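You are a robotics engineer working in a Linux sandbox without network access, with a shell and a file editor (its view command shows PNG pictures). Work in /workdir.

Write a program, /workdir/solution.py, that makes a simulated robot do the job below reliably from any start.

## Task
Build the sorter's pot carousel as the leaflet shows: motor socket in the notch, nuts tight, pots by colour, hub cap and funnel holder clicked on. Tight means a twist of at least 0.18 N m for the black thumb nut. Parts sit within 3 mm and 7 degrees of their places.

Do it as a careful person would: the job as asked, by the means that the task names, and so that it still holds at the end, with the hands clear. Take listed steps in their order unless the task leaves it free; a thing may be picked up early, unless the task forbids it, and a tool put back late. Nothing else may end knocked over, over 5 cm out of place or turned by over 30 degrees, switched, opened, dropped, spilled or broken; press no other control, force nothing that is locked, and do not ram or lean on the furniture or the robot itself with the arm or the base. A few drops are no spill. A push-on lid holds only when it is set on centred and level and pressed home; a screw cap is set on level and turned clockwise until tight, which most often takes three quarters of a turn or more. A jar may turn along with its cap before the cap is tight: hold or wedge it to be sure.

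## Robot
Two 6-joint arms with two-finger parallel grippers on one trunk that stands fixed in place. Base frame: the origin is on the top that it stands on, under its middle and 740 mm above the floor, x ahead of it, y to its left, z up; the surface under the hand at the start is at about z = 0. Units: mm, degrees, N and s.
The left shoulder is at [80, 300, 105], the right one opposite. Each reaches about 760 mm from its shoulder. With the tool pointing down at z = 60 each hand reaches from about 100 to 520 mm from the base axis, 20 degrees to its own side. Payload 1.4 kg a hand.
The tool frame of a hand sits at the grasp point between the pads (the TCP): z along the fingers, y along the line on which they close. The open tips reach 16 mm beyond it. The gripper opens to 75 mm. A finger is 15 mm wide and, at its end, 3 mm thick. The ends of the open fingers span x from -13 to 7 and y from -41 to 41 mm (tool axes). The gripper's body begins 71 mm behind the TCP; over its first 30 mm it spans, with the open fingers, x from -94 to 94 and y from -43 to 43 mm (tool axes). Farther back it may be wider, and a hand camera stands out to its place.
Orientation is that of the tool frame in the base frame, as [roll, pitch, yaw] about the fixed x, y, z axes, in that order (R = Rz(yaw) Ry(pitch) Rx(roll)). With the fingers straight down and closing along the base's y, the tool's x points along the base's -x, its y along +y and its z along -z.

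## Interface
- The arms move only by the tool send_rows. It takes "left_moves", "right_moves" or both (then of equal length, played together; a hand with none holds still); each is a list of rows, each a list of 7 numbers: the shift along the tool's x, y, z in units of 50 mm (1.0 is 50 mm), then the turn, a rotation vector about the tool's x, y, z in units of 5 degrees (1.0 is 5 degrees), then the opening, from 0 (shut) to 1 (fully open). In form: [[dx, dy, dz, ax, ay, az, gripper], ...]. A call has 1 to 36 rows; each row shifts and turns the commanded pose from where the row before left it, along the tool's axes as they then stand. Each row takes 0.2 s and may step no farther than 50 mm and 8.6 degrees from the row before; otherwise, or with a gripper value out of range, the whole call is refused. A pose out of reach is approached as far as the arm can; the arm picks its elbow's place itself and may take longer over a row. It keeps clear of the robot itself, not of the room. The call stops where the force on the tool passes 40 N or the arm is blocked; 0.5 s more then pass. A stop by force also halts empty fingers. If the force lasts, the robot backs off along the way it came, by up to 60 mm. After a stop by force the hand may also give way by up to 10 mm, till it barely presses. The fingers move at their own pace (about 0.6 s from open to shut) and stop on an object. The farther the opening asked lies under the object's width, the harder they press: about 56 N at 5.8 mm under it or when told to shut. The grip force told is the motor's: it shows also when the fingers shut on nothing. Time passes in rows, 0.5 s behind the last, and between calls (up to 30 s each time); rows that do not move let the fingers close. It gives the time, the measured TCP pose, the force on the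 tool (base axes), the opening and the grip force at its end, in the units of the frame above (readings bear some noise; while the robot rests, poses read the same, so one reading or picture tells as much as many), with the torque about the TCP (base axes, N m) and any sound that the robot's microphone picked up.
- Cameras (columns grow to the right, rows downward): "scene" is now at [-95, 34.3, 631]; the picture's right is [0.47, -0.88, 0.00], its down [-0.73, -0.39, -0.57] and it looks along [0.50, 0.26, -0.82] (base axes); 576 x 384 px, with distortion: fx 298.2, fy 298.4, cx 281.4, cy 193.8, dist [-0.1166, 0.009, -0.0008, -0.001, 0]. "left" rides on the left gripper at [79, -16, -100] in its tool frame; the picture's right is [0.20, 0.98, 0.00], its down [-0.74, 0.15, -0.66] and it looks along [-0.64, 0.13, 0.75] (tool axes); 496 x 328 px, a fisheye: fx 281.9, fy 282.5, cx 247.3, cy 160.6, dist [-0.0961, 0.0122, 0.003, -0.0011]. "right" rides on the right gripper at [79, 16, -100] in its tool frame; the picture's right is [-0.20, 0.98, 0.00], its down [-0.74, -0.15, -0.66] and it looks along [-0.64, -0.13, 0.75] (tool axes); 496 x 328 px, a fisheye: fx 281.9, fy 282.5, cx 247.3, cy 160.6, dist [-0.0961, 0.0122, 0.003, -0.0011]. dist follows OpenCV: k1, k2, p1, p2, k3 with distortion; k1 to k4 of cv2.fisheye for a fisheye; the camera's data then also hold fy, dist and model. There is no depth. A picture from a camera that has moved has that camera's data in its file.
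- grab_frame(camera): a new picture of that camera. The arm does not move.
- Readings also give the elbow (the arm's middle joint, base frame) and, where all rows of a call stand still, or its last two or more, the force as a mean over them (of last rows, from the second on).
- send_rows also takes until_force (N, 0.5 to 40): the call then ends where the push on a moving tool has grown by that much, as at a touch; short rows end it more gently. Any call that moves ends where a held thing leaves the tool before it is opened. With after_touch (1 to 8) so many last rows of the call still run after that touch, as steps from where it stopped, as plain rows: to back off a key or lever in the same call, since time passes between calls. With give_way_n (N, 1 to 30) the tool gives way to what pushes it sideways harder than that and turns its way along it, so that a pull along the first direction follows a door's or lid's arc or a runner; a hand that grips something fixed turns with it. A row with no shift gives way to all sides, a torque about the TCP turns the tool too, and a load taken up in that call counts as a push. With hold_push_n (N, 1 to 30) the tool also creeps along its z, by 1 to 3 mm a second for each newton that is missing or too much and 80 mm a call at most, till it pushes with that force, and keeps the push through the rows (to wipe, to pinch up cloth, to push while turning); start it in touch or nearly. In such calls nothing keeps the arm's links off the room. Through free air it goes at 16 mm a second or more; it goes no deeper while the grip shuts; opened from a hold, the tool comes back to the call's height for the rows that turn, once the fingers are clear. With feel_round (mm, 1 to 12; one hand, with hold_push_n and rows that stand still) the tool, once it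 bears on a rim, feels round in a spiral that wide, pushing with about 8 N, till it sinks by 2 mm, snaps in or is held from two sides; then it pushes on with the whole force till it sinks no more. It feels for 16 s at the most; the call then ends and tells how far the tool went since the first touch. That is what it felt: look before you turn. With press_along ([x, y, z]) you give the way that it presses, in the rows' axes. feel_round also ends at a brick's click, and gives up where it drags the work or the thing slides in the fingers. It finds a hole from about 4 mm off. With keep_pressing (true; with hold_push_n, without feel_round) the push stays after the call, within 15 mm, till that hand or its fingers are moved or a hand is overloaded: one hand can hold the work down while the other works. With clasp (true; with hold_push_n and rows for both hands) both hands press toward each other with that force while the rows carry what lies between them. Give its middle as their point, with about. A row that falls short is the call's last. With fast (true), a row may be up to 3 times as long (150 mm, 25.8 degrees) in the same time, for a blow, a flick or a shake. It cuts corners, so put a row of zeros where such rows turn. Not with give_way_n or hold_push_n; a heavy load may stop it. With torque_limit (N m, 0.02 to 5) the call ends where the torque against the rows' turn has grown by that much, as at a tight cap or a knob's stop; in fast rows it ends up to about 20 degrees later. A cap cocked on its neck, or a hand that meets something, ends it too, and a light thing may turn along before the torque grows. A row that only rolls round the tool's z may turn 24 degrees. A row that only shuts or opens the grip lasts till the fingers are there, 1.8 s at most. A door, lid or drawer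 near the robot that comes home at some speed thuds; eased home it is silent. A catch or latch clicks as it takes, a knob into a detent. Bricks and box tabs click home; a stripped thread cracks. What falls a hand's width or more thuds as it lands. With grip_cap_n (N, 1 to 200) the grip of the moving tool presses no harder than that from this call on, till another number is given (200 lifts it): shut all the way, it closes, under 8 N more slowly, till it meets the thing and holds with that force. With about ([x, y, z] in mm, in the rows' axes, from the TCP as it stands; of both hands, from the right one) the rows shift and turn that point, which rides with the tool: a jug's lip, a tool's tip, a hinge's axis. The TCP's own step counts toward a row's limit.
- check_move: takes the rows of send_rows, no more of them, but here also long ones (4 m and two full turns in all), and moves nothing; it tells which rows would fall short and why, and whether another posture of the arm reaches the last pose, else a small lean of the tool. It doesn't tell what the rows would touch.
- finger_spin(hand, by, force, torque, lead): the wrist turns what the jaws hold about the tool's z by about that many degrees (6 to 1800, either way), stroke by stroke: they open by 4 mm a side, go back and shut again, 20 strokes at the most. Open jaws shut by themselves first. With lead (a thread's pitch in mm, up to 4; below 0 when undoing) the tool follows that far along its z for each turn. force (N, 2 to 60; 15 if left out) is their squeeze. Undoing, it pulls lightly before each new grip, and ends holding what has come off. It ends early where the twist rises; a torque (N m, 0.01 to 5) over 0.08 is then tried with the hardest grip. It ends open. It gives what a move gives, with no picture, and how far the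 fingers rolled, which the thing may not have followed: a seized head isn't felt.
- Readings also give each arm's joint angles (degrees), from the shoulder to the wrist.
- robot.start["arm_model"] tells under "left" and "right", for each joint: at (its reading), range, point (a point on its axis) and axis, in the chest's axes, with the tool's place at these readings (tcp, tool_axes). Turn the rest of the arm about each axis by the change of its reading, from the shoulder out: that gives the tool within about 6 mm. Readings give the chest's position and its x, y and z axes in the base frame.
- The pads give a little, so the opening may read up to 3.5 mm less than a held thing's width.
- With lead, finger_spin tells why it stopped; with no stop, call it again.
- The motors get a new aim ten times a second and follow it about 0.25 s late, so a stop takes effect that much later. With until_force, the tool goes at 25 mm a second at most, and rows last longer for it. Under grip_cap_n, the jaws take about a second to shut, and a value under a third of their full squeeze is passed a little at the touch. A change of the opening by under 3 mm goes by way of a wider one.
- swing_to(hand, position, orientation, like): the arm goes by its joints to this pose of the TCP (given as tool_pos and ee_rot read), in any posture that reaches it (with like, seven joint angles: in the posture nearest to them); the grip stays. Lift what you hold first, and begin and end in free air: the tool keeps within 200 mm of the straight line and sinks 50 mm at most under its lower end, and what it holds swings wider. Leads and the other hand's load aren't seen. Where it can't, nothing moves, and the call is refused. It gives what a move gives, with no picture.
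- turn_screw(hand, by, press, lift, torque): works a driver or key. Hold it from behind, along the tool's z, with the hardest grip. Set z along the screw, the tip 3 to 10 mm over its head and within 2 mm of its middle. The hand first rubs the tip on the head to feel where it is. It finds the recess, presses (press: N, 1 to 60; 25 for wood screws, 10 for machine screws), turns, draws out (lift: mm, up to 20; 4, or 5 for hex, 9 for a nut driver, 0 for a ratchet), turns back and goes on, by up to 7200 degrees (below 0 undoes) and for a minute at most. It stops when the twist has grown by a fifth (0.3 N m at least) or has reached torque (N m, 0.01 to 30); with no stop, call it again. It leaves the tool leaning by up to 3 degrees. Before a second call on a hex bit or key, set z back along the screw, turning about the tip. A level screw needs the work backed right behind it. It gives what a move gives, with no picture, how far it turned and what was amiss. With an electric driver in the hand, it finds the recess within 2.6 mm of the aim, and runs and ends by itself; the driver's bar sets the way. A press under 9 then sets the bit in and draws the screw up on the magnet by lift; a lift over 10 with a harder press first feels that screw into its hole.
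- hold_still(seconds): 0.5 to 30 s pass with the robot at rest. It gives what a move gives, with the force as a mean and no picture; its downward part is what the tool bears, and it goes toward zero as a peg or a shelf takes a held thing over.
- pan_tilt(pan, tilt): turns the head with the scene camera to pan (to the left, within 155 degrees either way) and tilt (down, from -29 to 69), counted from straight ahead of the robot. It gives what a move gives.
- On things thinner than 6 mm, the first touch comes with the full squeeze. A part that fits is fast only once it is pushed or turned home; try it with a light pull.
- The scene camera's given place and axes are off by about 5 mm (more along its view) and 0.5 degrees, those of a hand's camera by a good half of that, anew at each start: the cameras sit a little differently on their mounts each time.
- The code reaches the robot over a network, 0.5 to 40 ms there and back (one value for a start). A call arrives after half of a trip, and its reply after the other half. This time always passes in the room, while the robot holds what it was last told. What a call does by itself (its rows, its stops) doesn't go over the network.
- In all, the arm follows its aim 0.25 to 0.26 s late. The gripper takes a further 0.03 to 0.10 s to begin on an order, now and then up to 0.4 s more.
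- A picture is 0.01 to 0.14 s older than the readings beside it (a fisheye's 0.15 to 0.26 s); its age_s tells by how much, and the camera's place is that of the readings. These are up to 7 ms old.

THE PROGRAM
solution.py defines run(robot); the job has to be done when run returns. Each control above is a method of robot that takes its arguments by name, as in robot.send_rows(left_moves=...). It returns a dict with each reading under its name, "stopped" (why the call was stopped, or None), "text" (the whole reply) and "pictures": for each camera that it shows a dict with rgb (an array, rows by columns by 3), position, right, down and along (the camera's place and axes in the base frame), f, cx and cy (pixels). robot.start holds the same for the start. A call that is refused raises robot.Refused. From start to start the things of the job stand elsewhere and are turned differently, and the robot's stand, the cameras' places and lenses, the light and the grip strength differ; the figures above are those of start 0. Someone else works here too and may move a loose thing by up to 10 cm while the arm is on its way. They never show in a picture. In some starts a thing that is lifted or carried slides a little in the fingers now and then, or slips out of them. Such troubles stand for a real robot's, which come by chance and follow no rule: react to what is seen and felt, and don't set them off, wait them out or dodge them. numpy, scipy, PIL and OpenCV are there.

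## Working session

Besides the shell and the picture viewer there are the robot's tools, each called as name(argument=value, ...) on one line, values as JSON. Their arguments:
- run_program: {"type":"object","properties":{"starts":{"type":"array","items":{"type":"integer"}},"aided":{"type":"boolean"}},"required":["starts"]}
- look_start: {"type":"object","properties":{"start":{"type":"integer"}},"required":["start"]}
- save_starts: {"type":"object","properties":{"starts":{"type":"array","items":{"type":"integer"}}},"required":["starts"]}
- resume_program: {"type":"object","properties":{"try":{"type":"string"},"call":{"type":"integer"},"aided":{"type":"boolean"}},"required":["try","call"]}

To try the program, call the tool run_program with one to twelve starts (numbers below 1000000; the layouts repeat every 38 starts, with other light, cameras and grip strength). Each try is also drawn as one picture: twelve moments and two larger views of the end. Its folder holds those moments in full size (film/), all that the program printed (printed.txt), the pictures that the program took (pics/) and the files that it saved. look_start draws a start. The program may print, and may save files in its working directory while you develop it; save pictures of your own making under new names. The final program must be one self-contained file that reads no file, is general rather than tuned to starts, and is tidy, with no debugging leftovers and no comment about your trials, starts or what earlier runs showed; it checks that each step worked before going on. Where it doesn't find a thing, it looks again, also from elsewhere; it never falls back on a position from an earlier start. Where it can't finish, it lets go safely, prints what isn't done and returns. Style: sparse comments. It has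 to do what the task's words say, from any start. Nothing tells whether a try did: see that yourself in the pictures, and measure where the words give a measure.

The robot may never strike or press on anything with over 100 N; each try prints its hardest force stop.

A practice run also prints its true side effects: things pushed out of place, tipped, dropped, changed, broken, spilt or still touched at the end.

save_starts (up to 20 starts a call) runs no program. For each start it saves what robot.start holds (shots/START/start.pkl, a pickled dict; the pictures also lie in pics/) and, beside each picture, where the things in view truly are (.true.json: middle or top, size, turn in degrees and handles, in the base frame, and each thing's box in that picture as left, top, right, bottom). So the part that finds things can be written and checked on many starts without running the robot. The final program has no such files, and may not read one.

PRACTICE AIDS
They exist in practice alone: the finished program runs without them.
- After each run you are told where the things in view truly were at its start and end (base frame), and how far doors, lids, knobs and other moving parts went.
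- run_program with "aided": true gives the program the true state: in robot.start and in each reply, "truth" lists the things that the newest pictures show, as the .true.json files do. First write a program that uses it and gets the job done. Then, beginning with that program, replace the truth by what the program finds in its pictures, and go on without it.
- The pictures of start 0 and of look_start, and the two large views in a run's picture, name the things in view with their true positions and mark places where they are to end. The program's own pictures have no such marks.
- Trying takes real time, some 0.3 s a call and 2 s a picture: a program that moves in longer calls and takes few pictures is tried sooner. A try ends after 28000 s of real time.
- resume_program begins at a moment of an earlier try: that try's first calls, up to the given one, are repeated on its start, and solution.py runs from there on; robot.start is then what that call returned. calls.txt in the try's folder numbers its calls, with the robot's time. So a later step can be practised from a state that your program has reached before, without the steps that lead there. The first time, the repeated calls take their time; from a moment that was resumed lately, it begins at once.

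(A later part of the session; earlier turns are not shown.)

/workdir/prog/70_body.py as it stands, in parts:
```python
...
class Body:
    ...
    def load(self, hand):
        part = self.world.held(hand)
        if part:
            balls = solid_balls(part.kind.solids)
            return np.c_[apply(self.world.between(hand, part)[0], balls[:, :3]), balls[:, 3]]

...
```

run_program(starts=[1125,1138,1136,1108,1124,1134,1122,1128,1110,1112,1114,1115])

```text
start 1125: the program ran to its end; ended at 1263 s after 584 calls; force stops 0; side effects: none; picture: runs/051_start1125/film.png
truly, at the start (base frame, mm): carousel base middle [285.0, 366.0, 94.0], turned -98.0 degrees; stepper motor middle [257.0, 180.0, 53.0], turned 59.0 degrees; motor plate middle [342.0, 102.0, 15.0], turned -90.0 degrees; turntable middle [388.0, 675.0, 15.0], turned -90.0 degrees; red sorting pot middle [242.0, 595.0, 22.0], turned -165.0 degrees; yellow sorting pot middle [358.0, 533.0, 22.0], turned -90.0 degrees; green sorting pot middle [147.0, 671.0, 18.0], turned -62.0 degrees; blue sorting pot middle [131.0, 481.0, 18.0], turned -49.0 degrees; feed funnel middle [438.0, -21.0, 31.0], turned -90.0 degrees; black thumb nut middle [255.0, 51.0, 11.0], turned 15.0 degrees; black thumb nut middle [226.0, -9.0, 11.0], turned -163.0 degrees; hub cap middle [465.0, 315.0, 8.0], turned -68.0 degrees; funnel holder middle [538.0, 47.0, 10.0], turned 175.0 degrees; teal club t-shirt middle [345.0, -244.0, 37.0], its own corners (two of the hem, then the upper outer ends) [[413.0, -250.0, 6.0], [336.0, -265.0, 5.0], [315.0, -144.0, 5.0], [392.0, -317.0, 7.0]], the middle of its top edge [238.0, -192.0, 6.0], 18% lying open; shirt basket middle [340.0, -232.0, 40.0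], turned 180.0 degrees; carousel leaflet middle [610.0, 350.0, 133.0], turned -90.0 degrees
truly, at the end (base frame, mm): carousel base middle [285.0, 364.0, 94.0], turned -98.0 degrees; turntable middle [289.0, 389.0, 98.0], turned -98.0 degrees; red sorting pot middle [281.0, 331.0, 111.0], turned -156.0 degrees; yellow sorting pot middle [348.0, 381.0, 109.0], turned -114.0 degrees; green sorting pot middle [297.0, 447.0, 109.0], turned -118.0 degrees; blue sorting pot middle [232.0, 397.0, 109.0], turned -88.0 degrees; feed funnel middle [281.0, 330.0, 169.0], turned 105.0 degrees; hub cap middle [289.0, 389.0, 117.0], turned -128.0 degrees; funnel holder middle [278.0, 312.0, 181.0], turned -98.0 degrees; teal club t-shirt middle [365.0, -270.0, 41.0], its own corners (two of the hem, then the upper outer ends) [[376.0, -201.0, 6.0], [347.0, -270.0, 28.0], [248.0, -232.0, 5.0], [438.0, -249.0, 5.0]], the middle of its top edge [255.0, -352.0, 9.0], 18% lying open; shirt basket middle [340.0, -232.0, 40.0], turned 180.0 degrees; grey pot tray middle [350.0, 633.0, 5.0], turned -90.0 degrees; carousel leaflet middle [610.0, 350.0, 133.0], turned -90.0 degrees

start 1138: the program ran to its end; ended at 1147 s after 522 calls; force stops 0; side effects: none; picture: runs/051_start1138/film.png
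truly, at the start (base frame, mm): carousel base middle [242.0, 403.0, 94.0], turned -179.0 degrees; stepper motor middle [268.0, 171.0, 53.0], turned 4.0 degrees; motor plate middle [342.0, 102.0, 15.0], turned -90.0 degrees; turntable middle [394.0, 679.0, 15.0], turned -91.0 degrees; red sorting pot middle [100.0, 580.0, 18.0], turned -158.0 degrees; yellow sorting pot middle [362.0, 537.0, 22.0], turned -91.0 degrees; green sorting pot middle [76.0, 690.0, 18.0], turned -160.0 degrees; blue sorting pot middle [249.0, 533.0, 22.0], turned -39.0 degrees; feed funnel middle [547.0, -3.0, 23.0], turned 26.0 degrees; black thumb nut middle [274.0, 19.0, 11.0], turned -17.0 degrees; black thumb nut middle [243.0, -65.0, 12.0], turned -58.0 degrees; hub cap middle [463.0, 525.0, 12.0], turned -133.0 degrees; funnel holder middle [435.0, 96.0, 14.0], turned -90.0 degrees; teal club t-shirt middle [343.0, -242.0, 37.0], its own corners (two of the hem, then the upper outer ends) [[412.0, -248.0, 6.0], [336.0, -265.0, 6.0], [315.0, -144.0, 5.0], [392.0, -316.0, 7.0]], the middle of its top edge [238.0, -191.0, 6.0], 18% lying open; shirt basket middle [340.0, -232.0, 40.0], turned 180.0 degrees; grey pot tray middle [356.0, 638.0, 5.0], turned -91.0 degrees
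truly, at the end (base frame, mm): carousel base middle [240.0, 403.0, 94.0], turned -179.0 degrees; turntable middle [265.0, 403.0, 98.0], turned -89.0 degrees; red sorting pot middle [206.0, 401.0, 109.0], turned 154.0 degrees; yellow sorting pot middle [267.0, 344.0, 109.0], turned -86.0 degrees; green sorting pot middle [324.0, 405.0, 109.0], turned 127.0 degrees; blue sorting pot middle [264.0, 462.0, 109.0], turned -80.0 degrees; feed funnel middle [206.0, 402.0, 170.0], turned 107.0 degrees; hub cap middle [265.0, 403.0, 117.0], turned -42.0 degrees; funnel holder middle [188.0, 402.0, 182.0], turned -179.0 degrees; teal club t-shirt middle [346.0, -263.0, 38.0], its own corners (two of the hem, then the upper outer ends) [[414.0, -250.0, 6.0], [339.0, -270.0, 6.0], [339.0, -144.0, 5.0], [393.0, -319.0, 7.0]], the middle of its top edge [237.0, -197.0, 6.0], 17% lying open; shirt basket middle [340.0, -232.0, 40.0], turned 180.0 degrees; grey pot tray middle [356.0, 638.0, 5.0], turned -91.0 degrees

start 1136: the program ran to its end; ended at 1163 s after 552 calls; force stops 0; side effects: none; picture: runs/051_start1136/film.png
truly, at the start (base frame, mm): carousel base middle [337.0, 360.0, 94.0], turned 163.0 degrees; stepper motor middle [239.0, 154.0, 53.0], turned 167.0 degrees; motor plate middle [342.0, 102.0, 15.0], turned -90.0 degrees; turntable middle [388.0, 675.0, 15.0], turned -90.0 degrees; red sorting pot middle [186.0, 589.0, 18.0], turned 2.0 degrees; yellow sorting pot middle [324.0, 514.0, 22.0], turned 106.0 degrees; green sorting pot middle [253.0, 746.0, 22.0], turned 158.0 degrees; blue sorting pot middle [121.0, 495.0, 18.0], turned 139.0 degrees; feed funnel middle [377.0, -9.0, 27.0], turned -83.0 degrees; black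 thumb nut middle [145.0, 113.0, 7.0], turned -53.0 degrees; black thumb nut middle [181.0, -31.0, 7.0], turned -158.0 degrees; hub cap middle [421.0, 518.0, 12.0], turned -141.0 degrees; funnel holder middle [435.0, 97.0, 14.0], turned -90.0 degrees; teal club t-shirt middle [348.0, -243.0, 37.0], its own corners (two of the hem, then the upper outer ends) [[413.0, -249.0, 6.0], [336.0, -265.0, 6.0], [315.0, -144.0, 5.0], [392.0, -317.0, 7.0]], the middle of its top edge [236.0, -194.0, 6.0], 18% lying open; shirt basket middle [340.0, -232.0, 40.0], turned 180.0 degrees; carousel leaflet middle [608.0, 370.0, 133.0], turned -89.0 degrees
truly, at the end (base frame, mm): carousel base middle [337.0, 360.0, 94.0], turned 163.0 degrees; turntable middle [361.0, 353.0, 98.0], turned -107.0 degrees; red sorting pot middle [305.0, 370.0, 109.0], turned -46.0 degrees; yellow sorting pot middle [344.0, 296.0, 109.0], turned 61.0 degrees; green sorting pot middle [418.0, 336.0, 109.0], turned 101.0 degrees; blue sorting pot middle [379.0, 409.0, 109.0], turned 92.0 degrees; feed funnel middle [304.0, 371.0, 168.0], turned -23.0 degrees; hub cap middle [361.0, 353.0, 117.0], turned 137.0 degrees; funnel holder middle [287.0, 376.0, 181.0], turned 163.0 degrees; teal club t-shirt middle [339.0, -247.0, 38.0], its own corners (two of the hem, then the upper outer ends) [[413.0, -250.0, 6.0], [336.0, -265.0, 6.0], [315.0, -143.0, 5.0], [392.0, -317.0, 7.0]], the middle of its top edge [236.0, -194.0, 6.0], 17% lying open; shirt basket middle [340.0, -232.0, 40.0], turned 180.0 degrees; grey pot tray middle [350.0, 633.0, 5.0], turned -90.0 degrees

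start 1108: the program ran to its end; ended at 1182 s after 562 calls; force stops 0; side effects: none; picture: runs/051_start1108/film.png
truly, at the start (base frame, mm): carousel base middle [233.0, 354.0, 94.0], turned 90.0 degrees; stepper motor middle [119.0, 165.0, 49.0], turned -115.0 degrees; motor plate middle [342.0, 102.0, 15.0], turned -90.0 degrees; turntable middle [388.0, 675.0, 15.0], turned -90.0 degrees; red sorting pot middle [49.0, 552.0, 18.0], turned 62.0 degrees; yellow sorting pot middle [357.0, 513.0, 22.0], turned -179.0 degrees; green sorting pot middle [184.0, 724.0, 18.0], turned 99.0 degrees; blue sorting pot middle [159.0, 562.0, 18.0], turned 178.0 degrees; feed funnel middle [373.0, -51.0, 27.0], turned -167.0 degrees; black thumb nut middle [249.0, 43.0, 11.0], turned -57.0 degrees; black thumb nut middle [188.0, 22.0, 7.0], turned -65.0 degrees; hub cap middle [476.0, 451.0, 8.0], turned 69.0 degrees; funnel holder middle [443.0, 58.0, 14.0], turned -162.0 degrees; teal club t-shirt middle [349.0, -242.0, 38.0], its own corners (two of the hem, then the upper outer ends) [[412.0, -248.0, 5.0], [336.0, -265.0, 6.0], [315.0, -143.0, 5.0], [392.0, -316.0, 7.0]], the middle of its top edge [237.0, -193.0, 6.0], 18% lying open; shirt basket middle [340.0, -232.0, 40.0], turned 180.0 degrees; carousel leaflet middle [610.0, 352.0, 133.0], turned -91.0 degrees
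truly, at the end (base frame, mm): carousel base middle [233.0, 353.0, 94.0], turned 90.0 degrees; turntable middle [233.0, 328.0, 98.0], turned -90.0 degrees; red sorting pot middle [234.0, 387.0, 109.0], turned 78.0 degrees; yellow sorting pot middle [175.0, 328.0, 109.0], turned -178.0 degrees; green sorting pot middle [232.0, 269.0, 109.0], turned 9.0 degrees; blue sorting pot middle [292.0, 328.0, 109.0], turned 112.0 degrees; feed funnel middle [233.0, 387.0, 168.0], turned -43.0 degrees; hub cap middle [233.0, 328.0, 117.0], turned -18.0 degrees; funnel holder middle [233.0, 406.0, 180.0], turned 89.0 degrees; teal club t-shirt middle [359.0, -264.0, 41.0], its own corners (two of the hem, then the upper outer ends) [[398.0, -242.0, 5.0], [345.0, -249.0, 30.0], [325.0, -147.0, 7.0], [382.0, -352.0, 5.0]], the middle of its top edge [275.0, -194.0, 6.0], 17% lying open; shirt basket middle [340.0, -232.0, 40.0], turned 180.0 degrees; grey pot tray middle [350.0, 633.0, 5.0], turned -90.0 degrees; carousel leaflet middle [610.0, 352.0, 133.0], turned -91.0 degrees

start 1124: the program ran to its end; ended at 1038 s after 505 calls; force stops 0; side effects: none; picture: runs/051_start1124/film.png
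truly, at the start (base frame, mm): carousel base middle [220.0, 46.0, 94.0], turned 154.0 degrees; stepper motor middle [274.0, -175.0, 53.0], turned -53.0 degrees; motor plate middle [342.0, -198.0, 15.0], turned -90.0 degrees; turntable middle [390.0, 372.0, 15.0], turned -90.0 degrees; red sorting pot middle [250.0, 345.0, 22.0], turned -90.0 degrees; yellow sorting pot middle [360.0, 230.0, 22.0], turned -90.0 degrees; green sorting pot middle [126.0, 426.0, 18.0], turned -135.0 degrees; blue sorting pot middle [187.0, 254.0, 18.0], turned 122.0 degrees; feed funnel middle [375.0, -330.0, 27.0], turned -13.0 degrees; black thumb nut middle [116.0, -180.0, 7.0], turned 110.0 degrees; black thumb nut middle [178.0, -308.0, 7.0], turned -45.0 degrees; hub cap middle [477.0, 202.0, 12.0], turned -112.0 degrees; funnel holder middle [435.0, -203.0, 14.0], turned -90.0 degrees; grey pot tray middle [352.0, 330.0, 5.0], turned -90.0 degrees; white motor tray middle [350.0, -233.0, 20.0], turned -90.0 degrees; shirt basket middle [340.0, -532.0, 40.0], turned 180.0 degrees
truly, at the end (base frame, mm): carousel base middle [221.0, 46.0, 94.0], turned 154.0 degrees; turntable middle [243.0, 35.0, 98.0], turned -116.0 degrees; red sorting pot middle [190.0, 60.0, 109.0], turned -134.0 degrees; yellow sorting pot middle [218.0, -19.0, 109.0], turned -135.0 degrees; green sorting pot middle [297.0, 10.0, 109.0], turned 165.0 degrees; blue sorting pot middle [269.0, 88.0, 109.0], turned 74.0 degrees; feed funnel middle [190.0, 61.0, 168.0], turned 85.0 degrees; hub cap middle [243.0, 35.0, 117.0], turned 9.0 degrees; funnel holder middle [174.0, 69.0, 181.0], turned 154.0 degrees; teal club t-shirt middle [331.0, -542.0, 39.0], its own corners (two of the hem, then the upper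 outer ends) [[412.0, -547.0, 6.0], [336.0, -565.0, 5.0], [315.0, -444.0, 5.0], [392.0, -615.0, 7.0]], the middle of its top edge [239.0, -489.0, 6.0], 17% lying open; blue plug middle [207.0, 534.0, 7.0], turned -180.0 degrees; green plug middle [260.0, 532.0, 7.0], turned 180.0 degrees; shirt basket middle [340.0, -532.0, 40.0], turned 180.0 degrees; grey pot tray middle [352.0, 330.0, 5.0], turned -90.0 degrees; white motor tray middle [350.0, -233.0, 20.0], turned -90.0 degrees

start 1134: the program ran to its end; ended at 1095 s after 524 calls; force stops 0; side effects: none; picture: runs/051_start1134/film.png
truly, at the start (base frame, mm): carousel base middle [289.0, 242.0, 94.0], turned -21.0 degrees; stepper motor middle [258.0, 59.0, 53.0], turned -90.0 degrees; motor plate middle [342.0, 2.0, 15.0], turned -90.0 degrees; turntable middle [388.0, 575.0, 15.0], turned -90.0 degrees; red sorting pot middle [91.0, 491.0, 18.0], turned -34.0 degrees; yellow sorting pot middle [320.0, 415.0, 22.0], turned -112.0 degrees; green sorting pot middle [124.0, 573.0, 18.0], turned 92.0 degrees; feed funnel middle [345.0, -137.0, 27.0], turned 1.0 degrees; black thumb nut middle [129.0, 17.0, 7.0], turned -21.0 degrees; black thumb nut middle [151.0, -54.0, 7.0], turned -8.0 degrees; hub cap middle [418.0, 414.0, 12.0], turned -127.0 degrees; funnel holder middle [435.0, -4.0, 14.0], turned -90.0 degrees; teal club t-shirt middle [331.0, -342.0, 39.0], its own corners (two of the hem, then the upper outer ends) [[412.0, -347.0, 6.0], [336.0, -365.0, 5.0], [315.0, -244.0, 5.0], [392.0, -415.0, 7.0]], the middle of its top edge [239.0, -290.0, 6.0], 17% lying open; shirt basket middle [340.0, -332.0, 40.0], turned 180.0 degrees; carousel leaflet middle [616.0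, 253.0, 133.0], turned -90.0 degrees; grey pot tray middle [350.0, 533.0, 5.0], turned -90.0 degrees
truly, at the end (base frame, mm): carousel base middle [288.0, 243.0, 94.0], turned -22.0 degrees; turntable middle [266.0, 252.0, 98.0], turned -111.0 degrees; red sorting pot middle [320.0, 231.0, 109.0], turned -119.0 degrees; yellow sorting pot middle [288.0, 307.0, 109.0], turned -126.0 degrees; green sorting pot middle [210.0, 273.0, 109.0], turned 21.0 degrees; blue sorting pot middle [244.0, 197.0, 109.0], turned -63.0 degrees; feed funnel middle [319.0, 230.0, 169.0], turned 44.0 degrees; hub cap middle [265.0, 252.0, 117.0], turned 167.0 degrees; funnel holder middle [337.0, 223.0, 181.0], turned -21.0 degrees; teal club t-shirt middle [331.0, -342.0, 39.0], its own corners (two of the hem, then the upper outer ends) [[412.0, -347.0, 6.0], [336.0, -365.0, 5.0], [315.0, -244.0, 5.0], [392.0, -415.0, 7.0]], the middle of its top edge [239.0, -290.0, 6.0], 17% lying open; shirt basket middle [340.0, -332.0, 40.0], turned 180.0 degrees; grey pot tray middle [350.0, 533.0, 5.0], turned -90.0 degrees

start 1122: the program ran to its end; ended at 1027 s after 474 calls; force stops 0; side effects: none; picture: runs/051_start1122/film.png
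truly, at the start (base frame, mm): carousel base middle [364.0, -84.0, 94.0], turned -6.0 degrees; stepper motor middle [282.0, -256.0, 53.0], turned -179.0 degrees; motor plate middle [342.0, -298.0, 15.0], turned -90.0 degrees; turntable middle [388.0, 275.0, 15.0], turned -90.0 degrees; red sorting pot middle [153.0, 201.0, 18.0], turned -101.0 degrees; yellow sorting pot middle [380.0, 112.0, 22.0], turned -146.0 degrees; green sorting pot middle [61.0, 158.0, 18.0], turned 69.0 degrees; blue sorting pot middle [300.0, 44.0, 18.0], turned 6.0 degrees; feed funnel middle [435.0, -360.0, 27.0], turned -63.0 degrees; black thumb nut middle [235.0, -321.0, 11.0], turned -6.0 degrees; black thumb nut middle [265.0, -466.0, 12.0], turned -26.0 degrees; hub cap middle [415.0, 26.0, 8.0], turned -5.0 degrees; funnel holder middle [527.0, -336.0, 10.0], turned 65.0 degrees; white motor tray middle [350.0, -333.0, 20.0], turned -90.0 degrees; grey pot tray middle [350.0, 233.0, 5.0], turned -90.0 degrees; green plug middle [260.0, 432.0, 7.0], turned 180.0 degrees
truly, at the end (base frame, mm): carousel base middle [363.0, -84.0, 94.0], turned -6.0 degrees; turntable middle [339.0, -82.0, 98.0], turned -91.0 degrees; red sorting pot middle [572.0, -309.0, 24.0], turned -58.0 degrees; yellow sorting pot middle [339.0, -24.0, 109.0], turned -170.0 degrees; green sorting pot middle [280.0, -81.0, 109.0], turned 83.0 degrees; blue sorting pot middle [338.0, -140.0, 109.0], turned -21.0 degrees; feed funnel middle [435.0, -360.0, 27.0], turned -63.0 degrees; hub cap middle [339.0, -82.0, 117.0], turned 17.0 degrees; funnel holder middle [587.0, -292.0, 10.0], turned 62.0 degrees; blue plug middle [207.0, 434.0, 7.0], turned -180.0 degrees; green plug middle [260.0, 432.0, 7.0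], turned 180.0 degrees; white motor tray middle [350.0, -333.0, 20.0], turned -90.0 degrees; teal club t-shirt middle [331.0, -642.0, 39.0], its own corners (two of the hem, then the upper outer ends) [[412.0, -647.0, 6.0], [336.0, -665.0, 5.0], [315.0, -544.0, 5.0], [392.0, -715.0, 7.0]], the middle of its top edge [239.0, -589.0, 6.0], 17% lying open; shirt basket middle [340.0, -632.0, 40.0], turned 180.0 degrees; grey pot tray middle [350.0, 233.0, 5.0], turned -90.0 degrees

start 1128: the program ran to its end; ended at 1257 s after 620 calls; force stops 0; side effects: none; picture: runs/051_start1128/film.png
truly, at the start (base frame, mm): carousel base middle [341.0, 95.0, 94.0], turned 0.0 degrees; stepper motor middle [181.0, -103.0, 49.0], turned 111.0 degrees; motor plate middle [350.0, -154.0, 15.0], turned -90.0 degrees; turntable middle [388.0, 375.0, 15.0], turned -90.0 degrees; red sorting pot middle [245.0, 298.0, 22.0], turned -40.0 degrees; yellow sorting pot middle [358.0, 233.0, 22.0], turned -90.0 degrees; green sorting pot middle [253.0, 404.0, 22.0], turned 139.0 degrees; blue sorting pot middle [252.0, 224.0, 22.0], turned 6.0 degrees; feed funnel middle [493.0, -355.0, 19.0], turned -145.0 degrees; black thumb nut middle [147.0, -195.0, 7.0], turned 109.0 degrees; black thumb nut middle [243.0, -295.0, 11.0], turned 92.0 degrees; hub cap middle [406.0, 230.0, 12.0], turned 90.0 degrees; funnel holder middle [436.0, -176.0, 14.0], turned -25.0 degrees; grey pot tray middle [350.0, 333.0, 5.0], turned -90.0 degrees; white motor tray middle [358.0, -189.0, 20.0], turned -90.0 degrees; shirt basket middle [340.0, -532.0, 40.0], turned 180.0 degrees
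truly, at the end (base frame, mm): carousel base middle [338.0, 93.0, 94.0], turned 1.0 degrees; turntable middle [313.0, 93.0, 98.0], turned -179.0 degrees; red sorting pot middle [372.0, 94.0, 109.0], turned -60.0 degrees; yellow sorting pot middle [313.0, 153.0, 109.0], turned -166.0 degrees; green sorting pot middle [254.0, 92.0, 109.0], turned 94.0 degrees; blue sorting pot middle [314.0, 34.0, 109.0], turned -115.0 degrees; feed funnel middle [372.0, 92.0, 168.0], turned -37.0 degrees; hub cap middle [313.0, 93.0, 117.0], turned 57.0 degrees; funnel holder middle [390.0, 92.0, 181.0], turned 3.0 degrees; teal club t-shirt middle [331.0, -542.0, 39.0], its own corners (two of the hem, then the upper outer ends) [[412.0, -547.0, 6.0], [336.0, -565.0, 5.0], [315.0, -444.0, 5.0], [392.0, -615.0, 7.0]], the middle of its top edge [239.0, -489.0, 6.0], 17% lying open; blue plug middle [207.0, 534.0, 7.0], turned -180.0 degrees; green plug middle [260.0, 532.0, 7.0], turned 180.0 degrees; shirt basket middle [340.0, -532.0, 40.0], turned 180.0 degrees; grey pot tray middle [350.0, 333.0, 5.0], turned -90.0 degrees; white motor tray middle [358.0, -189.0, 20.0], turned -90.0 degrees

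start 1110: the program ran to its end; ended at 1141 s after 558 calls; force stops 0; side effects: none; picture: runs/051_start1110/film.png
truly, at the start (base frame, mm): carousel base middle [322.0, 191.0, 94.0], turned -2.0 degrees; stepper motor middle [273.0, -30.0, 53.0], turned 83.0 degrees; motor plate middle [342.0, -98.0, 15.0], turned -90.0 degrees; turntable middle [388.0, 475.0, 15.0], turned -90.0 degrees; red sorting pot middle [249.0, 406.0, 22.0], turned 129.0 degrees; yellow sorting pot middle [358.0, 333.0, 22.0], turned -90.0 degrees; green sorting pot middle [167.0, 481.0, 18.0], turned 3.0 degrees; blue sorting pot middle [243.0, 315.0, 22.0], turned -19.0 degrees; feed funnel middle [503.0, -244.0, 23.0], turned -138.0 degrees; black thumb nut middle [286.0, -160.0, 11.0], turned 63.0 degrees; black thumb nut middle [298.0, -262.0, 11.0], turned 31.0 degrees; hub cap middle [434.0, 329.0, 12.0], turned 20.0 degrees; funnel holder middle [434.0, -140.0, 14.0], turned 149.0 degrees; grey pot tray middle [350.0, 433.0, 5.0], turned -90.0 degrees; teal club t-shirt middle [331.0, -442.0, 39.0], its own corners (two of the hem, then the upper outer ends) [[412.0, -447.0, 6.0], [336.0, -465.0, 5.0], [315.0, -344.0, 5.0], [392.0, -515.0, 7.0]], the middle of its top edge [239.0, -389.0, 6.0], 17% lying open; shirt basket middle [340.0, -432.0, 40.0], turned 180.0 degrees
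truly, at the end (base frame, mm): carousel base middle [320.0, 190.0, 94.0], turned -3.0 degrees; turntable middle [296.0, 192.0, 98.0], turned 177.0 degrees; red sorting pot middle [354.0, 189.0, 109.0], turned 94.0 degrees; yellow sorting pot middle [298.0, 250.0, 109.0], turned -79.0 degrees; green sorting pot middle [237.0, 195.0, 109.0], turned -91.0 degrees; blue sorting pot middle [292.0, 133.0, 109.0], turned -125.0 degrees; feed funnel middle [354.0, 189.0, 168.0], turned -61.0 degrees; hub cap middle [296.0, 192.0, 117.0], turned -29.0 degrees; funnel holder middle [372.0, 188.0, 180.0], turned -3.0 degrees; teal club t-shirt middle [331.0, -442.0, 39.0], its own corners (two of the hem, then the upper outer ends) [[412.0, -447.0, 6.0], [336.0, -465.0, 5.0], [315.0, -344.0, 5.0], [392.0, -515.0, 7.0]], the middle of its top edge [239.0, -389.0, 6.0], 17% lying open; shirt basket middle [340.0, -432.0, 40.0], turned 180.0 degrees; grey pot tray middle [350.0, 433.0, 5.0], turned -90.0 degrees; green plug middle [260.0, 632.0, 7.0], turned 180.0 degrees; white motor tray middle [350.0, -133.0, 20.0], turned -90.0 degrees

start 1112: the program ran to its end; ended at 1123 s after 529 calls; force stops 0; side effects: none; picture: runs/051_start1112/film.png
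truly, at the start (base frame, mm): carousel base middle [302.0, 250.0, 94.0], turned -99.0 degrees; stepper motor middle [273.0, 24.0, 53.0], turned -176.0 degrees; motor plate middle [342.0, 2.0, 15.0], turned -90.0 degrees; turntable middle [388.0, 575.0, 15.0], turned -90.0 degrees; red sorting pot middle [120.0, 557.0, 18.0], turned 162.0 degrees; yellow sorting pot middle [323.0, 446.0, 22.0], turned 1.0 degrees; green sorting pot middle [50.0, 640.0, 18.0], turned -138.0 degrees; blue sorting pot middle [254.0, 463.0, 22.0], turned -90.0 degrees; feed funnel middle [378.0, -107.0, 27.0], turned 63.0 degrees; black thumb nut middle [227.0, -84.0, 11.0], turned -36.0 degrees; black thumb nut middle [297.0, -162.0, 11.0], turned -23.0 degrees; hub cap middle [428.0, 458.0, 12.0], turned 160.0 degrees; funnel holder middle [435.0, -4.0, 14.0], turned -90.0 degrees; teal club t-shirt middle [331.0, -342.0, 39.0], its own corners (two of the hem, then the upper outer ends) [[412.0, -347.0, 6.0], [336.0, -365.0, 5.0], [315.0, -244.0, 5.0], [392.0, -415.0, 7.0]], the middle of its top edge [239.0, -290.0, 6.0], 17% lying open; shirt basket middle [340.0, -332.0, 40.0], turned 180.0 degrees; carousel leaflet middle [610.0, 261.0, 133.0], turned -90.0 degrees
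truly, at the end (base frame, mm): carousel base middle [301.0, 250.0, 94.0], turned -99.0 degrees; turntable middle [305.0, 274.0, 98.0], turned -98.0 degrees; red sorting pot middle [297.0, 217.0, 109.0], turned 151.0 degrees; yellow sorting pot middle [364.0, 266.0, 109.0], turned -32.0 degrees; green sorting pot middle [313.0, 332.0, 109.0], turned 158.0 degrees; blue sorting pot middle [247.0, 282.0, 109.0], turned -112.0 degrees; feed funnel middle [296.0, 216.0, 168.0], turned 66.0 degrees; hub cap middle [305.0, 274.0, 117.0], turned 140.0 degrees; funnel holder middle [293.0, 198.0, 180.0], turned -98.0 degrees; teal club t-shirt middle [331.0, -342.0, 39.0], its own corners (two of the hem, then the upper outer ends) [[412.0, -347.0, 6.0], [336.0, -365.0, 5.0], [315.0, -244.0, 5.0], [392.0, -415.0, 7.0]], the middle of its top edge [239.0, -290.0, 6.0], 17% lying open; shirt basket middle [340.0, -332.0, 40.0], turned 180.0 degrees; grey pot tray middle [350.0, 533.0, 5.0], turned -90.0 degrees

start 1114: the program ran to its end; ended at 1136 s after 544 calls; force stops 0; side effects: none; picture: runs/051_start1114/film.png
truly, at the start (base frame, mm): carousel base middle [311.0, 220.0, 94.0], turned -168.0 degrees; stepper motor middle [158.0, 27.0, 49.0], turned 38.0 degrees; motor plate middle [342.0, 2.0, 15.0], turned -90.0 degrees; turntable middle [388.0, 575.0, 15.0], turned -90.0 degrees; red sorting pot middle [58.0, 453.0, 18.0], turned -169.0 degrees; yellow sorting pot middle [324.0, 439.0, 22.0], turned 125.0 degrees; green sorting pot middle [248.0, 611.0, 22.0], turned -22.0 degrees; blue sorting pot middle [150.0, 517.0, 18.0], turned 91.0 degrees; feed funnel middle [339.0, -155.0, 27.0], turned 1.0 degrees; black thumb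 nut middle [264.0, 6.0, 11.0], turned -11.0 degrees; black thumb nut middle [193.0, -72.0, 7.0], turned 149.0 degrees; hub cap middle [365.0, 344.0, 8.0], turned -32.0 degrees; funnel holder middle [439.0, 8.0, 14.0], turned -29.0 degrees; teal club t-shirt middle [331.0, -342.0, 39.0], its own corners (two of the hem, then the upper outer ends) [[412.0, -347.0, 6.0], [336.0, -365.0, 5.0], [315.0, -244.0, 5.0], [392.0, -415.0, 7.0]], the middle of its top edge [239.0, -290.0, 6.0], 17% lying open; shirt basket middle [340.0, -332.0, 40.0], turned 180.0 degrees; carousel leaflet middle [616.0, 253.0, 133.0], turned -90.0 degrees
truly, at the end (base frame, mm): carousel base middle [307.0, 218.0, 94.0], turned -168.0 degrees; turntable middle [331.0, 223.0, 98.0], turned -167.0 degrees; red sorting pot middle [274.0, 211.0, 109.0], turned 134.0 degrees; yellow sorting pot middle [345.0, 165.0, 109.0], turned 74.0 degrees; green sorting pot middle [388.0, 236.0, 109.0], turned -87.0 degrees; blue sorting pot middle [319.0, 281.0, 109.0], turned 57.0 degrees; feed funnel middle [274.0, 211.0, 168.0], turned 63.0 degrees; hub cap middle [331.0, 223.0, 117.0], turned -84.0 degrees; funnel holder middle [255.0, 207.0, 181.0], turned -168.0 degrees; teal club t-shirt middle [331.0, -342.0, 39.0], its own corners (two of the hem, then the upper outer ends) [[412.0, -347.0, 6.0], [336.0, -365.0, 5.0], [315.0, -244.0, 5.0], [392.0, -415.0, 7.0]], the middle of its top edge [239.0, -290.0, 6.0], 17% lying open; shirt basket middle [340.0, -332.0, 40.0], turned 180.0 degrees; grey pot tray middle [350.0, 533.0, 5.0], turned -90.0 degrees

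start 1115: the program ran to its end; ended at 1160 s after 1245 calls; force stops 0; side effects: none; picture: runs/051_start1115/film.png
truly, at the start (base frame, mm): carousel base middle [319.0, 261.0, 94.0], turned -91.0 degrees; stepper motor middle [161.0, 34.0, 49.0], turned 166.0 degrees; motor plate middle [342.0, 2.0, 15.0], turned -90.0 degrees; turntable middle [388.0, 575.0, 15.0], turned -90.0 degrees; red sorting pot middle [248.0, 548.0, 22.0], turned -90.0 degrees; yellow sorting pot middle [358.0, 433.0, 22.0], turned -90.0 degrees; green sorting pot middle [138.0, 580.0, 18.0], turned -18.0 degrees; blue sorting pot middle [190.0, 365.0, 18.0], turned -1.0 degrees; feed funnel middle [392.0, -139.0, 27.0], turned -7.0 degrees; black thumb nut middle [63.0, 55.0, 7.0], turned -112.0 degrees; black thumb nut middle [309.0, -148.0, 11.0], turned 37.0 degrees; hub cap middle [469.0, 453.0, 12.0], turned 71.0 degrees; funnel holder middle [438.0, -38.0, 14.0], turned 99.0 degrees; teal club t-shirt middle [331.0, -342.0, 39.0], its own corners (two of the hem, then the upper outer ends) [[412.0, -347.0, 6.0], [336.0, -365.0, 5.0], [315.0, -244.0, 5.0], [392.0, -415.0, 7.0]], the middle of its top edge [239.0, -290.0, 6.0], 17% lying open; shirt basket middle [340.0, -332.0, 40.0], turned 180.0 degrees; carousel leaflet middle [612.0, 233.0, 133.0], turned -90.0 degrees
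truly, at the end (base frame, mm): carousel base middle [318.0, 261.0, 94.0], turned -92.0 degrees; turntable middle [319.0, 285.0, 98.0], turned -91.0 degrees; red sorting pot middle [318.0, 227.0, 109.0], turned -76.0 degrees; yellow sorting pot middle [378.0, 284.0, 109.0], turned -115.0 degrees; green sorting pot middle [320.0, 344.0, 109.0], turned -67.0 degrees; blue sorting pot middle [261.0, 286.0, 109.0], turned -80.0 degrees; feed funnel middle [317.0, 227.0, 168.0], turned -31.0 degrees; hub cap middle [319.0, 285.0, 117.0], turned 69.0 degrees; funnel holder middle [317.0, 208.0, 181.0], turned -91.0 degrees; teal club t-shirt middle [331.0, -342.0, 39.0], its own corners (two of the hem, then the upper outer ends) [[412.0, -347.0, 6.0], [336.0, -365.0, 5.0], [315.0, -244.0, 5.0], [392.0, -415.0, 7.0]], the middle of its top edge [239.0, -290.0, 6.0], 17% lying open; shirt basket middle [340.0, -332.0, 40.0], turned 180.0 degrees; grey pot tray middle [350.0, 533.0, 5.0], turned -90.0 degrees
```

```bash
cd /workdir; for d in runs/051_*; do echo "== $d $(grep -E '^CK' $d/log.txt | tail -1)"; grep -E "pulled|TROUBLE|Error|cannot|stays|Stopped|built|Not done|would meet|passed its limit" $d/log.txt | cut -c1-130 | tail -16; done
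```

```text
== runs/051_start1108 CK 559 end  t=1178 cpu=97 real=2727
[25] pulled True 50.85 [-4.8, 18.8, -13.6]
[26] pulled True 45.19 [-3.9, 12.5, -9.5]
[27] pulled True 44.91 [-3.7, 11.8, -8.7]
[28] pulled True 51.04 [-5.3, 16.9, -11.3]
[29] pulled True 48.4 [-3.9, 13.7, -9.7]
[30] pulled True 54.66 [-5.2, 18.6, -12.3]
[60] TROUBLE the motor is not where it was
The carousel is built.
== runs/051_start1110 CK 554 end  t=1129 cpu=91 real=1697
[390] TROUBLE the green pot is not where it was
The carousel is built.
== runs/051_start1112 CK 526 end  t=1117 cpu=93 real=1681
The carousel is built.
== runs/051_start1114 CK 541 end  t=1130 cpu=99 real=1706
[393] TROUBLE the green pot does not sit in its place
The carousel is built.
== runs/051_start1115 CK 1242 end  t=1154 cpu=103 real=1914
   TEXT 201 send_rows left hand out of reach, approached as far as the arm can: row 3 (row 3: the arm would meet the robot's body;
[201] TROUBLE the left arm was stopped
The carousel is built.
== runs/051_start1122 CK 427 holder  t=926 cpu=84 real=1463
[444] TROUBLE the fingers do not get round the holder
[446] TROUBLE no grasp brings the holder to its place
[448] TROUBLE no grasp brings the holder to its place
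[450] TROUBLE the holder is not where it was
[471] TROUBLE no grasp brings the holder to its place
[471] TROUBLE no grasp brings the holder to its place
[471] TROUBLE no grasp brings the holder to its place
Stopped: the holder could not be mounted (no grasp brings the holder to its place).
Not done: holder, funnel.
== runs/051_start1124 CK 502 end  t=1031 cpu=89 real=1680
The carousel is built.
== runs/051_start1125 CK 581 end  t=1258 cpu=113 real=2810
[25] pulled True 48.31 [-4.3, 16.6, -13.3]
[26] pulled True 44.82 [-3.0, 11.9, -9.1]
[27] pulled True 44.21 [-2.8, 11.7, -11.3]
[28] pulled True 48.07 [-2.6, 12.4, -9.8]
[29] pulled True 46.19 [-3.7, 13.5, -10.1]
[30] pulled True 52.34 [-4.9, 15.5, -11.6]
The carousel is built.
== runs/051_start1128 CK 617 end  t=1250 cpu=118 real=1941
[236] TROUBLE the fingers do not get round the second nut
[254] TROUBLE the fingers do not get round the second nut
[272] TROUBLE the fingers do not get round the second nut
   TEXT 562 send_rows right hand out of reach, approached as far as the arm can: row 7 (row 7: the arm would meet the other arm; s
[562] TROUBLE the right arm was stopped
The carousel is built.
== runs/051_start1134 CK 521 end  t=1090 cpu=89 real=1749
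The carousel is built.
== runs/051_start1136 CK 549 end  t=1159 cpu=93 real=1814
The carousel is built.
== runs/051_start1138 CK 519 end  t=1143 cpu=102 real=2077
The carousel is built.
```

```bash
cd /workdir; awk '/red pot  t=/{p=1} p' runs/051_start1122/log.txt | cut -c1-170 | head -90; echo; awk '/ holder  t=/{p=1} p' runs/051_start1138/log.txt | grep -E "press|released|TEXT|gate" | cut -c1-150; echo;  awk '/red pot  t=/{p=1} p' runs/051_start1125/log.txt | grep -E "released|gate" | cut -c1-150
```

```text
CK 402 red pot  t=875 cpu=81 real=1392
[402] leg red pot right False
  look 406 r REDPOT 0.70
  find red pot right [154. 201.  19.] yaw -1 tilt 0
  settle miss [-0.  -1.3 -3.3] [-0.  -0.3  1.3 -0.8 -0.  -0. ]
  look 408 r REDPOT 0.70
  find red pot right [154. 202.  18.] yaw 1 tilt 0
  look 411 r REDPOT 0.70
[411] round 1.4
[412] gripped 43.1 45
  look 414 r REDPOT 0.73
  look 416 r BASE 0.81, TURNTA 0.97, REDPOT 0.57, bluepo 0.83, yellow 0.80, cap 1.00
  look 418 r BASE 0.85, TURNTA 0.96, bluepo 0.79, yellow 0.84, REDPOT 0.61, cap 1.00
  look 423 r BASE 0.93, TURNTA 0.87, bluepo 0.78, yellow 0.85, REDPOT 0.61, cap 0.97
[423] gate 8.7 [0 0] [ 0.09  0.   -0.4  -1.04  0.13  0.04]
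  look 427 r BASE 0.95, turnta 0.86, bluepo 0.78, yellow 0.86, REDPOT 0.63, cap 0.98
[427] released 0.63 [ 0.64  1.2  -0.28  0.32 -0.47 -0.07]
CK 427 holder  t=926 cpu=84 real=1463
[427] leg holder right False
  look 430 r HOLDER 0.75
  settle miss [ 3.8 -2.2 31.2] [-0.6 -2.8 -1.8  1.5 -1.   0.7]
  look 432 r HOLDER 0.73, funnel 1.00
  settle miss [13.3 -1.3 46.7] [-0.2 -4.9 -1.  -0.8 -0.6  0.1]
  look 436 r HOLDER 0.73
[436] round 51.76
  settle miss [12.5 -0.1 47.6] [ 0.1 -4.8 -1.2 -0.5 -0.1 -0.2]
  look 440 r HOLDER 0.74
[440] round 52.24
  settle miss [10.1 -2.  48.8] [-0.1 -4.6 -1.5  0.3  0.2 -0.1]
  look 444 r HOLDER 0.71
[444] round 51.01
[444] TROUBLE the fingers do not get round the holder
[446] TROUBLE no grasp brings the holder to its place
[448] TROUBLE no grasp brings the holder to its place
  look 450 r base 0.85, HOLDER 0.00
  find holder right False
[450] TROUBLE the holder is not where it was
  look 452 r base 0.96
  find holder right False
  find holder scene False
  find holder scene False
  find holder scene False
  find holder scene False
  find holder scene False
  find holder scene False
  look 469 r base 0.89, funnel 0.85
  find holder right False
  find holder right False
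  look 471 r base 0.85, funnel 0.87
  find holder right [ 623. -230.   10.] yaw -118 tilt 0
[471] TROUBLE no grasp brings the holder to its place
[471] TROUBLE no grasp brings the holder to its place
[471] TROUBLE no grasp brings the holder to its place
Stopped: the holder could not be mounted (no grasp brings the holder to its place).
Not done: holder, funnel.

[474] gate 15.3 [0 0] [ 0.11  0.19  7.45  2.96 -4.46 -0.03]
[476] press 5.0 [-0.09 -0.21  3.28] None
[480] released 0.88 [ 0.06  0.07  5.58  0.56 -1.2  -0.1 ]
[487] press 5.6 [ 0.22 -0.94  4.07] None
   TEXT 488 send_rows heard: snap
[488] press 11.2 [-0.8  -1.04 -0.12] snap
[492] released 0.97 [-0.25 -0.21  1.53 -0.83  1.3   0.29]
[515] gate 32 [0 0] [ 3.11 -2.   23.79  1.8   2.14 -0.2 ]
[519] released 0.79 [-0.52  0.8  -0.52  1.3   0.81 -0.26]

[474] gate 8.7 [0 0] [ 0.61  0.14  4.8  -0.23  1.47  0.35]
[478] released 0.78 [ 0.39 -0.03  1.82  0.68 -1.41  0.13]
[523] gate 15.3 [0 0] [ 0.02 -0.88  6.34 -3.5  -0.01  0.21]
[530] released 0.94 [-0.11 -0.39  0.3  -0.14  0.17  0.52]
[577] gate 32 [0 0] [-0.35 -1.67 22.64  2.32 -0.35  0.37]
[581] released 0.74 [-0.84 -0.28 -0.59  1.07  0.86  0.1 ]
```

View /workdir/runs/051_start1122/film.png

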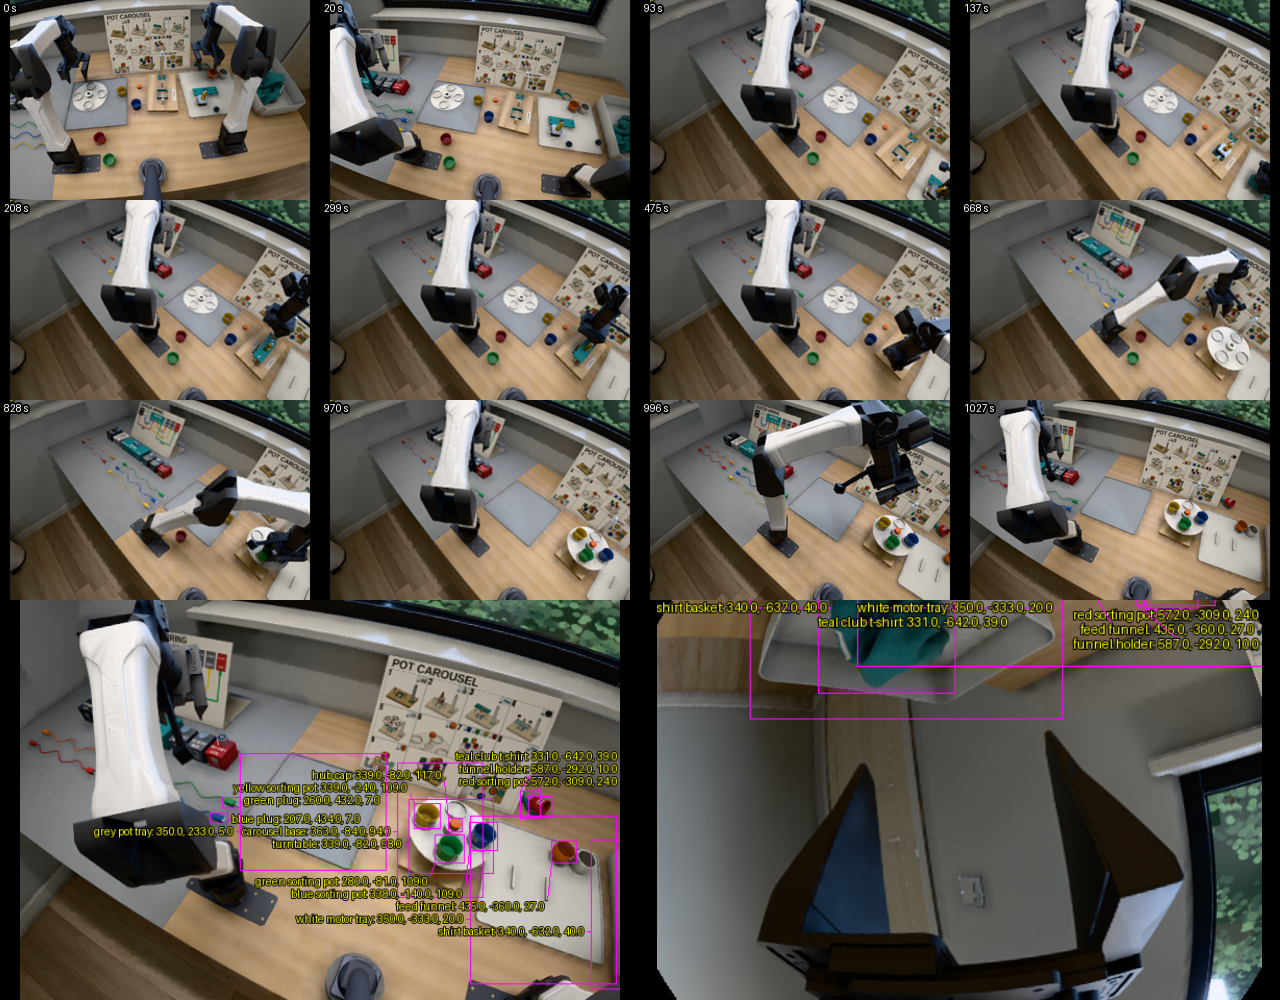

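```bash
cd /workdir; python3 - <<'E'
import cv2,numpy as np,pickle
im=[]
for n in (411,414,423,427,430,432,436,450):
    d=pickle.load(open(f'/workdir/runs/051_start1122/v{n}.pkl','rb')); i=np.ascontiguousarray(d['data']['rgb'][...,::-1]); cv2.putText(i,f"{n} {d['state']['opening']['right']:.0f} {d['state']['arms']['right'][2]:.0f}",(5,20),0,0.7,(0,255,255),2); im.append(i)
cv2.imwrite('/tmp/a.png',np.vstack([np.hstack(im[:4]),np.hstack(im[4:])]))
E
```

```text
(no output)
```

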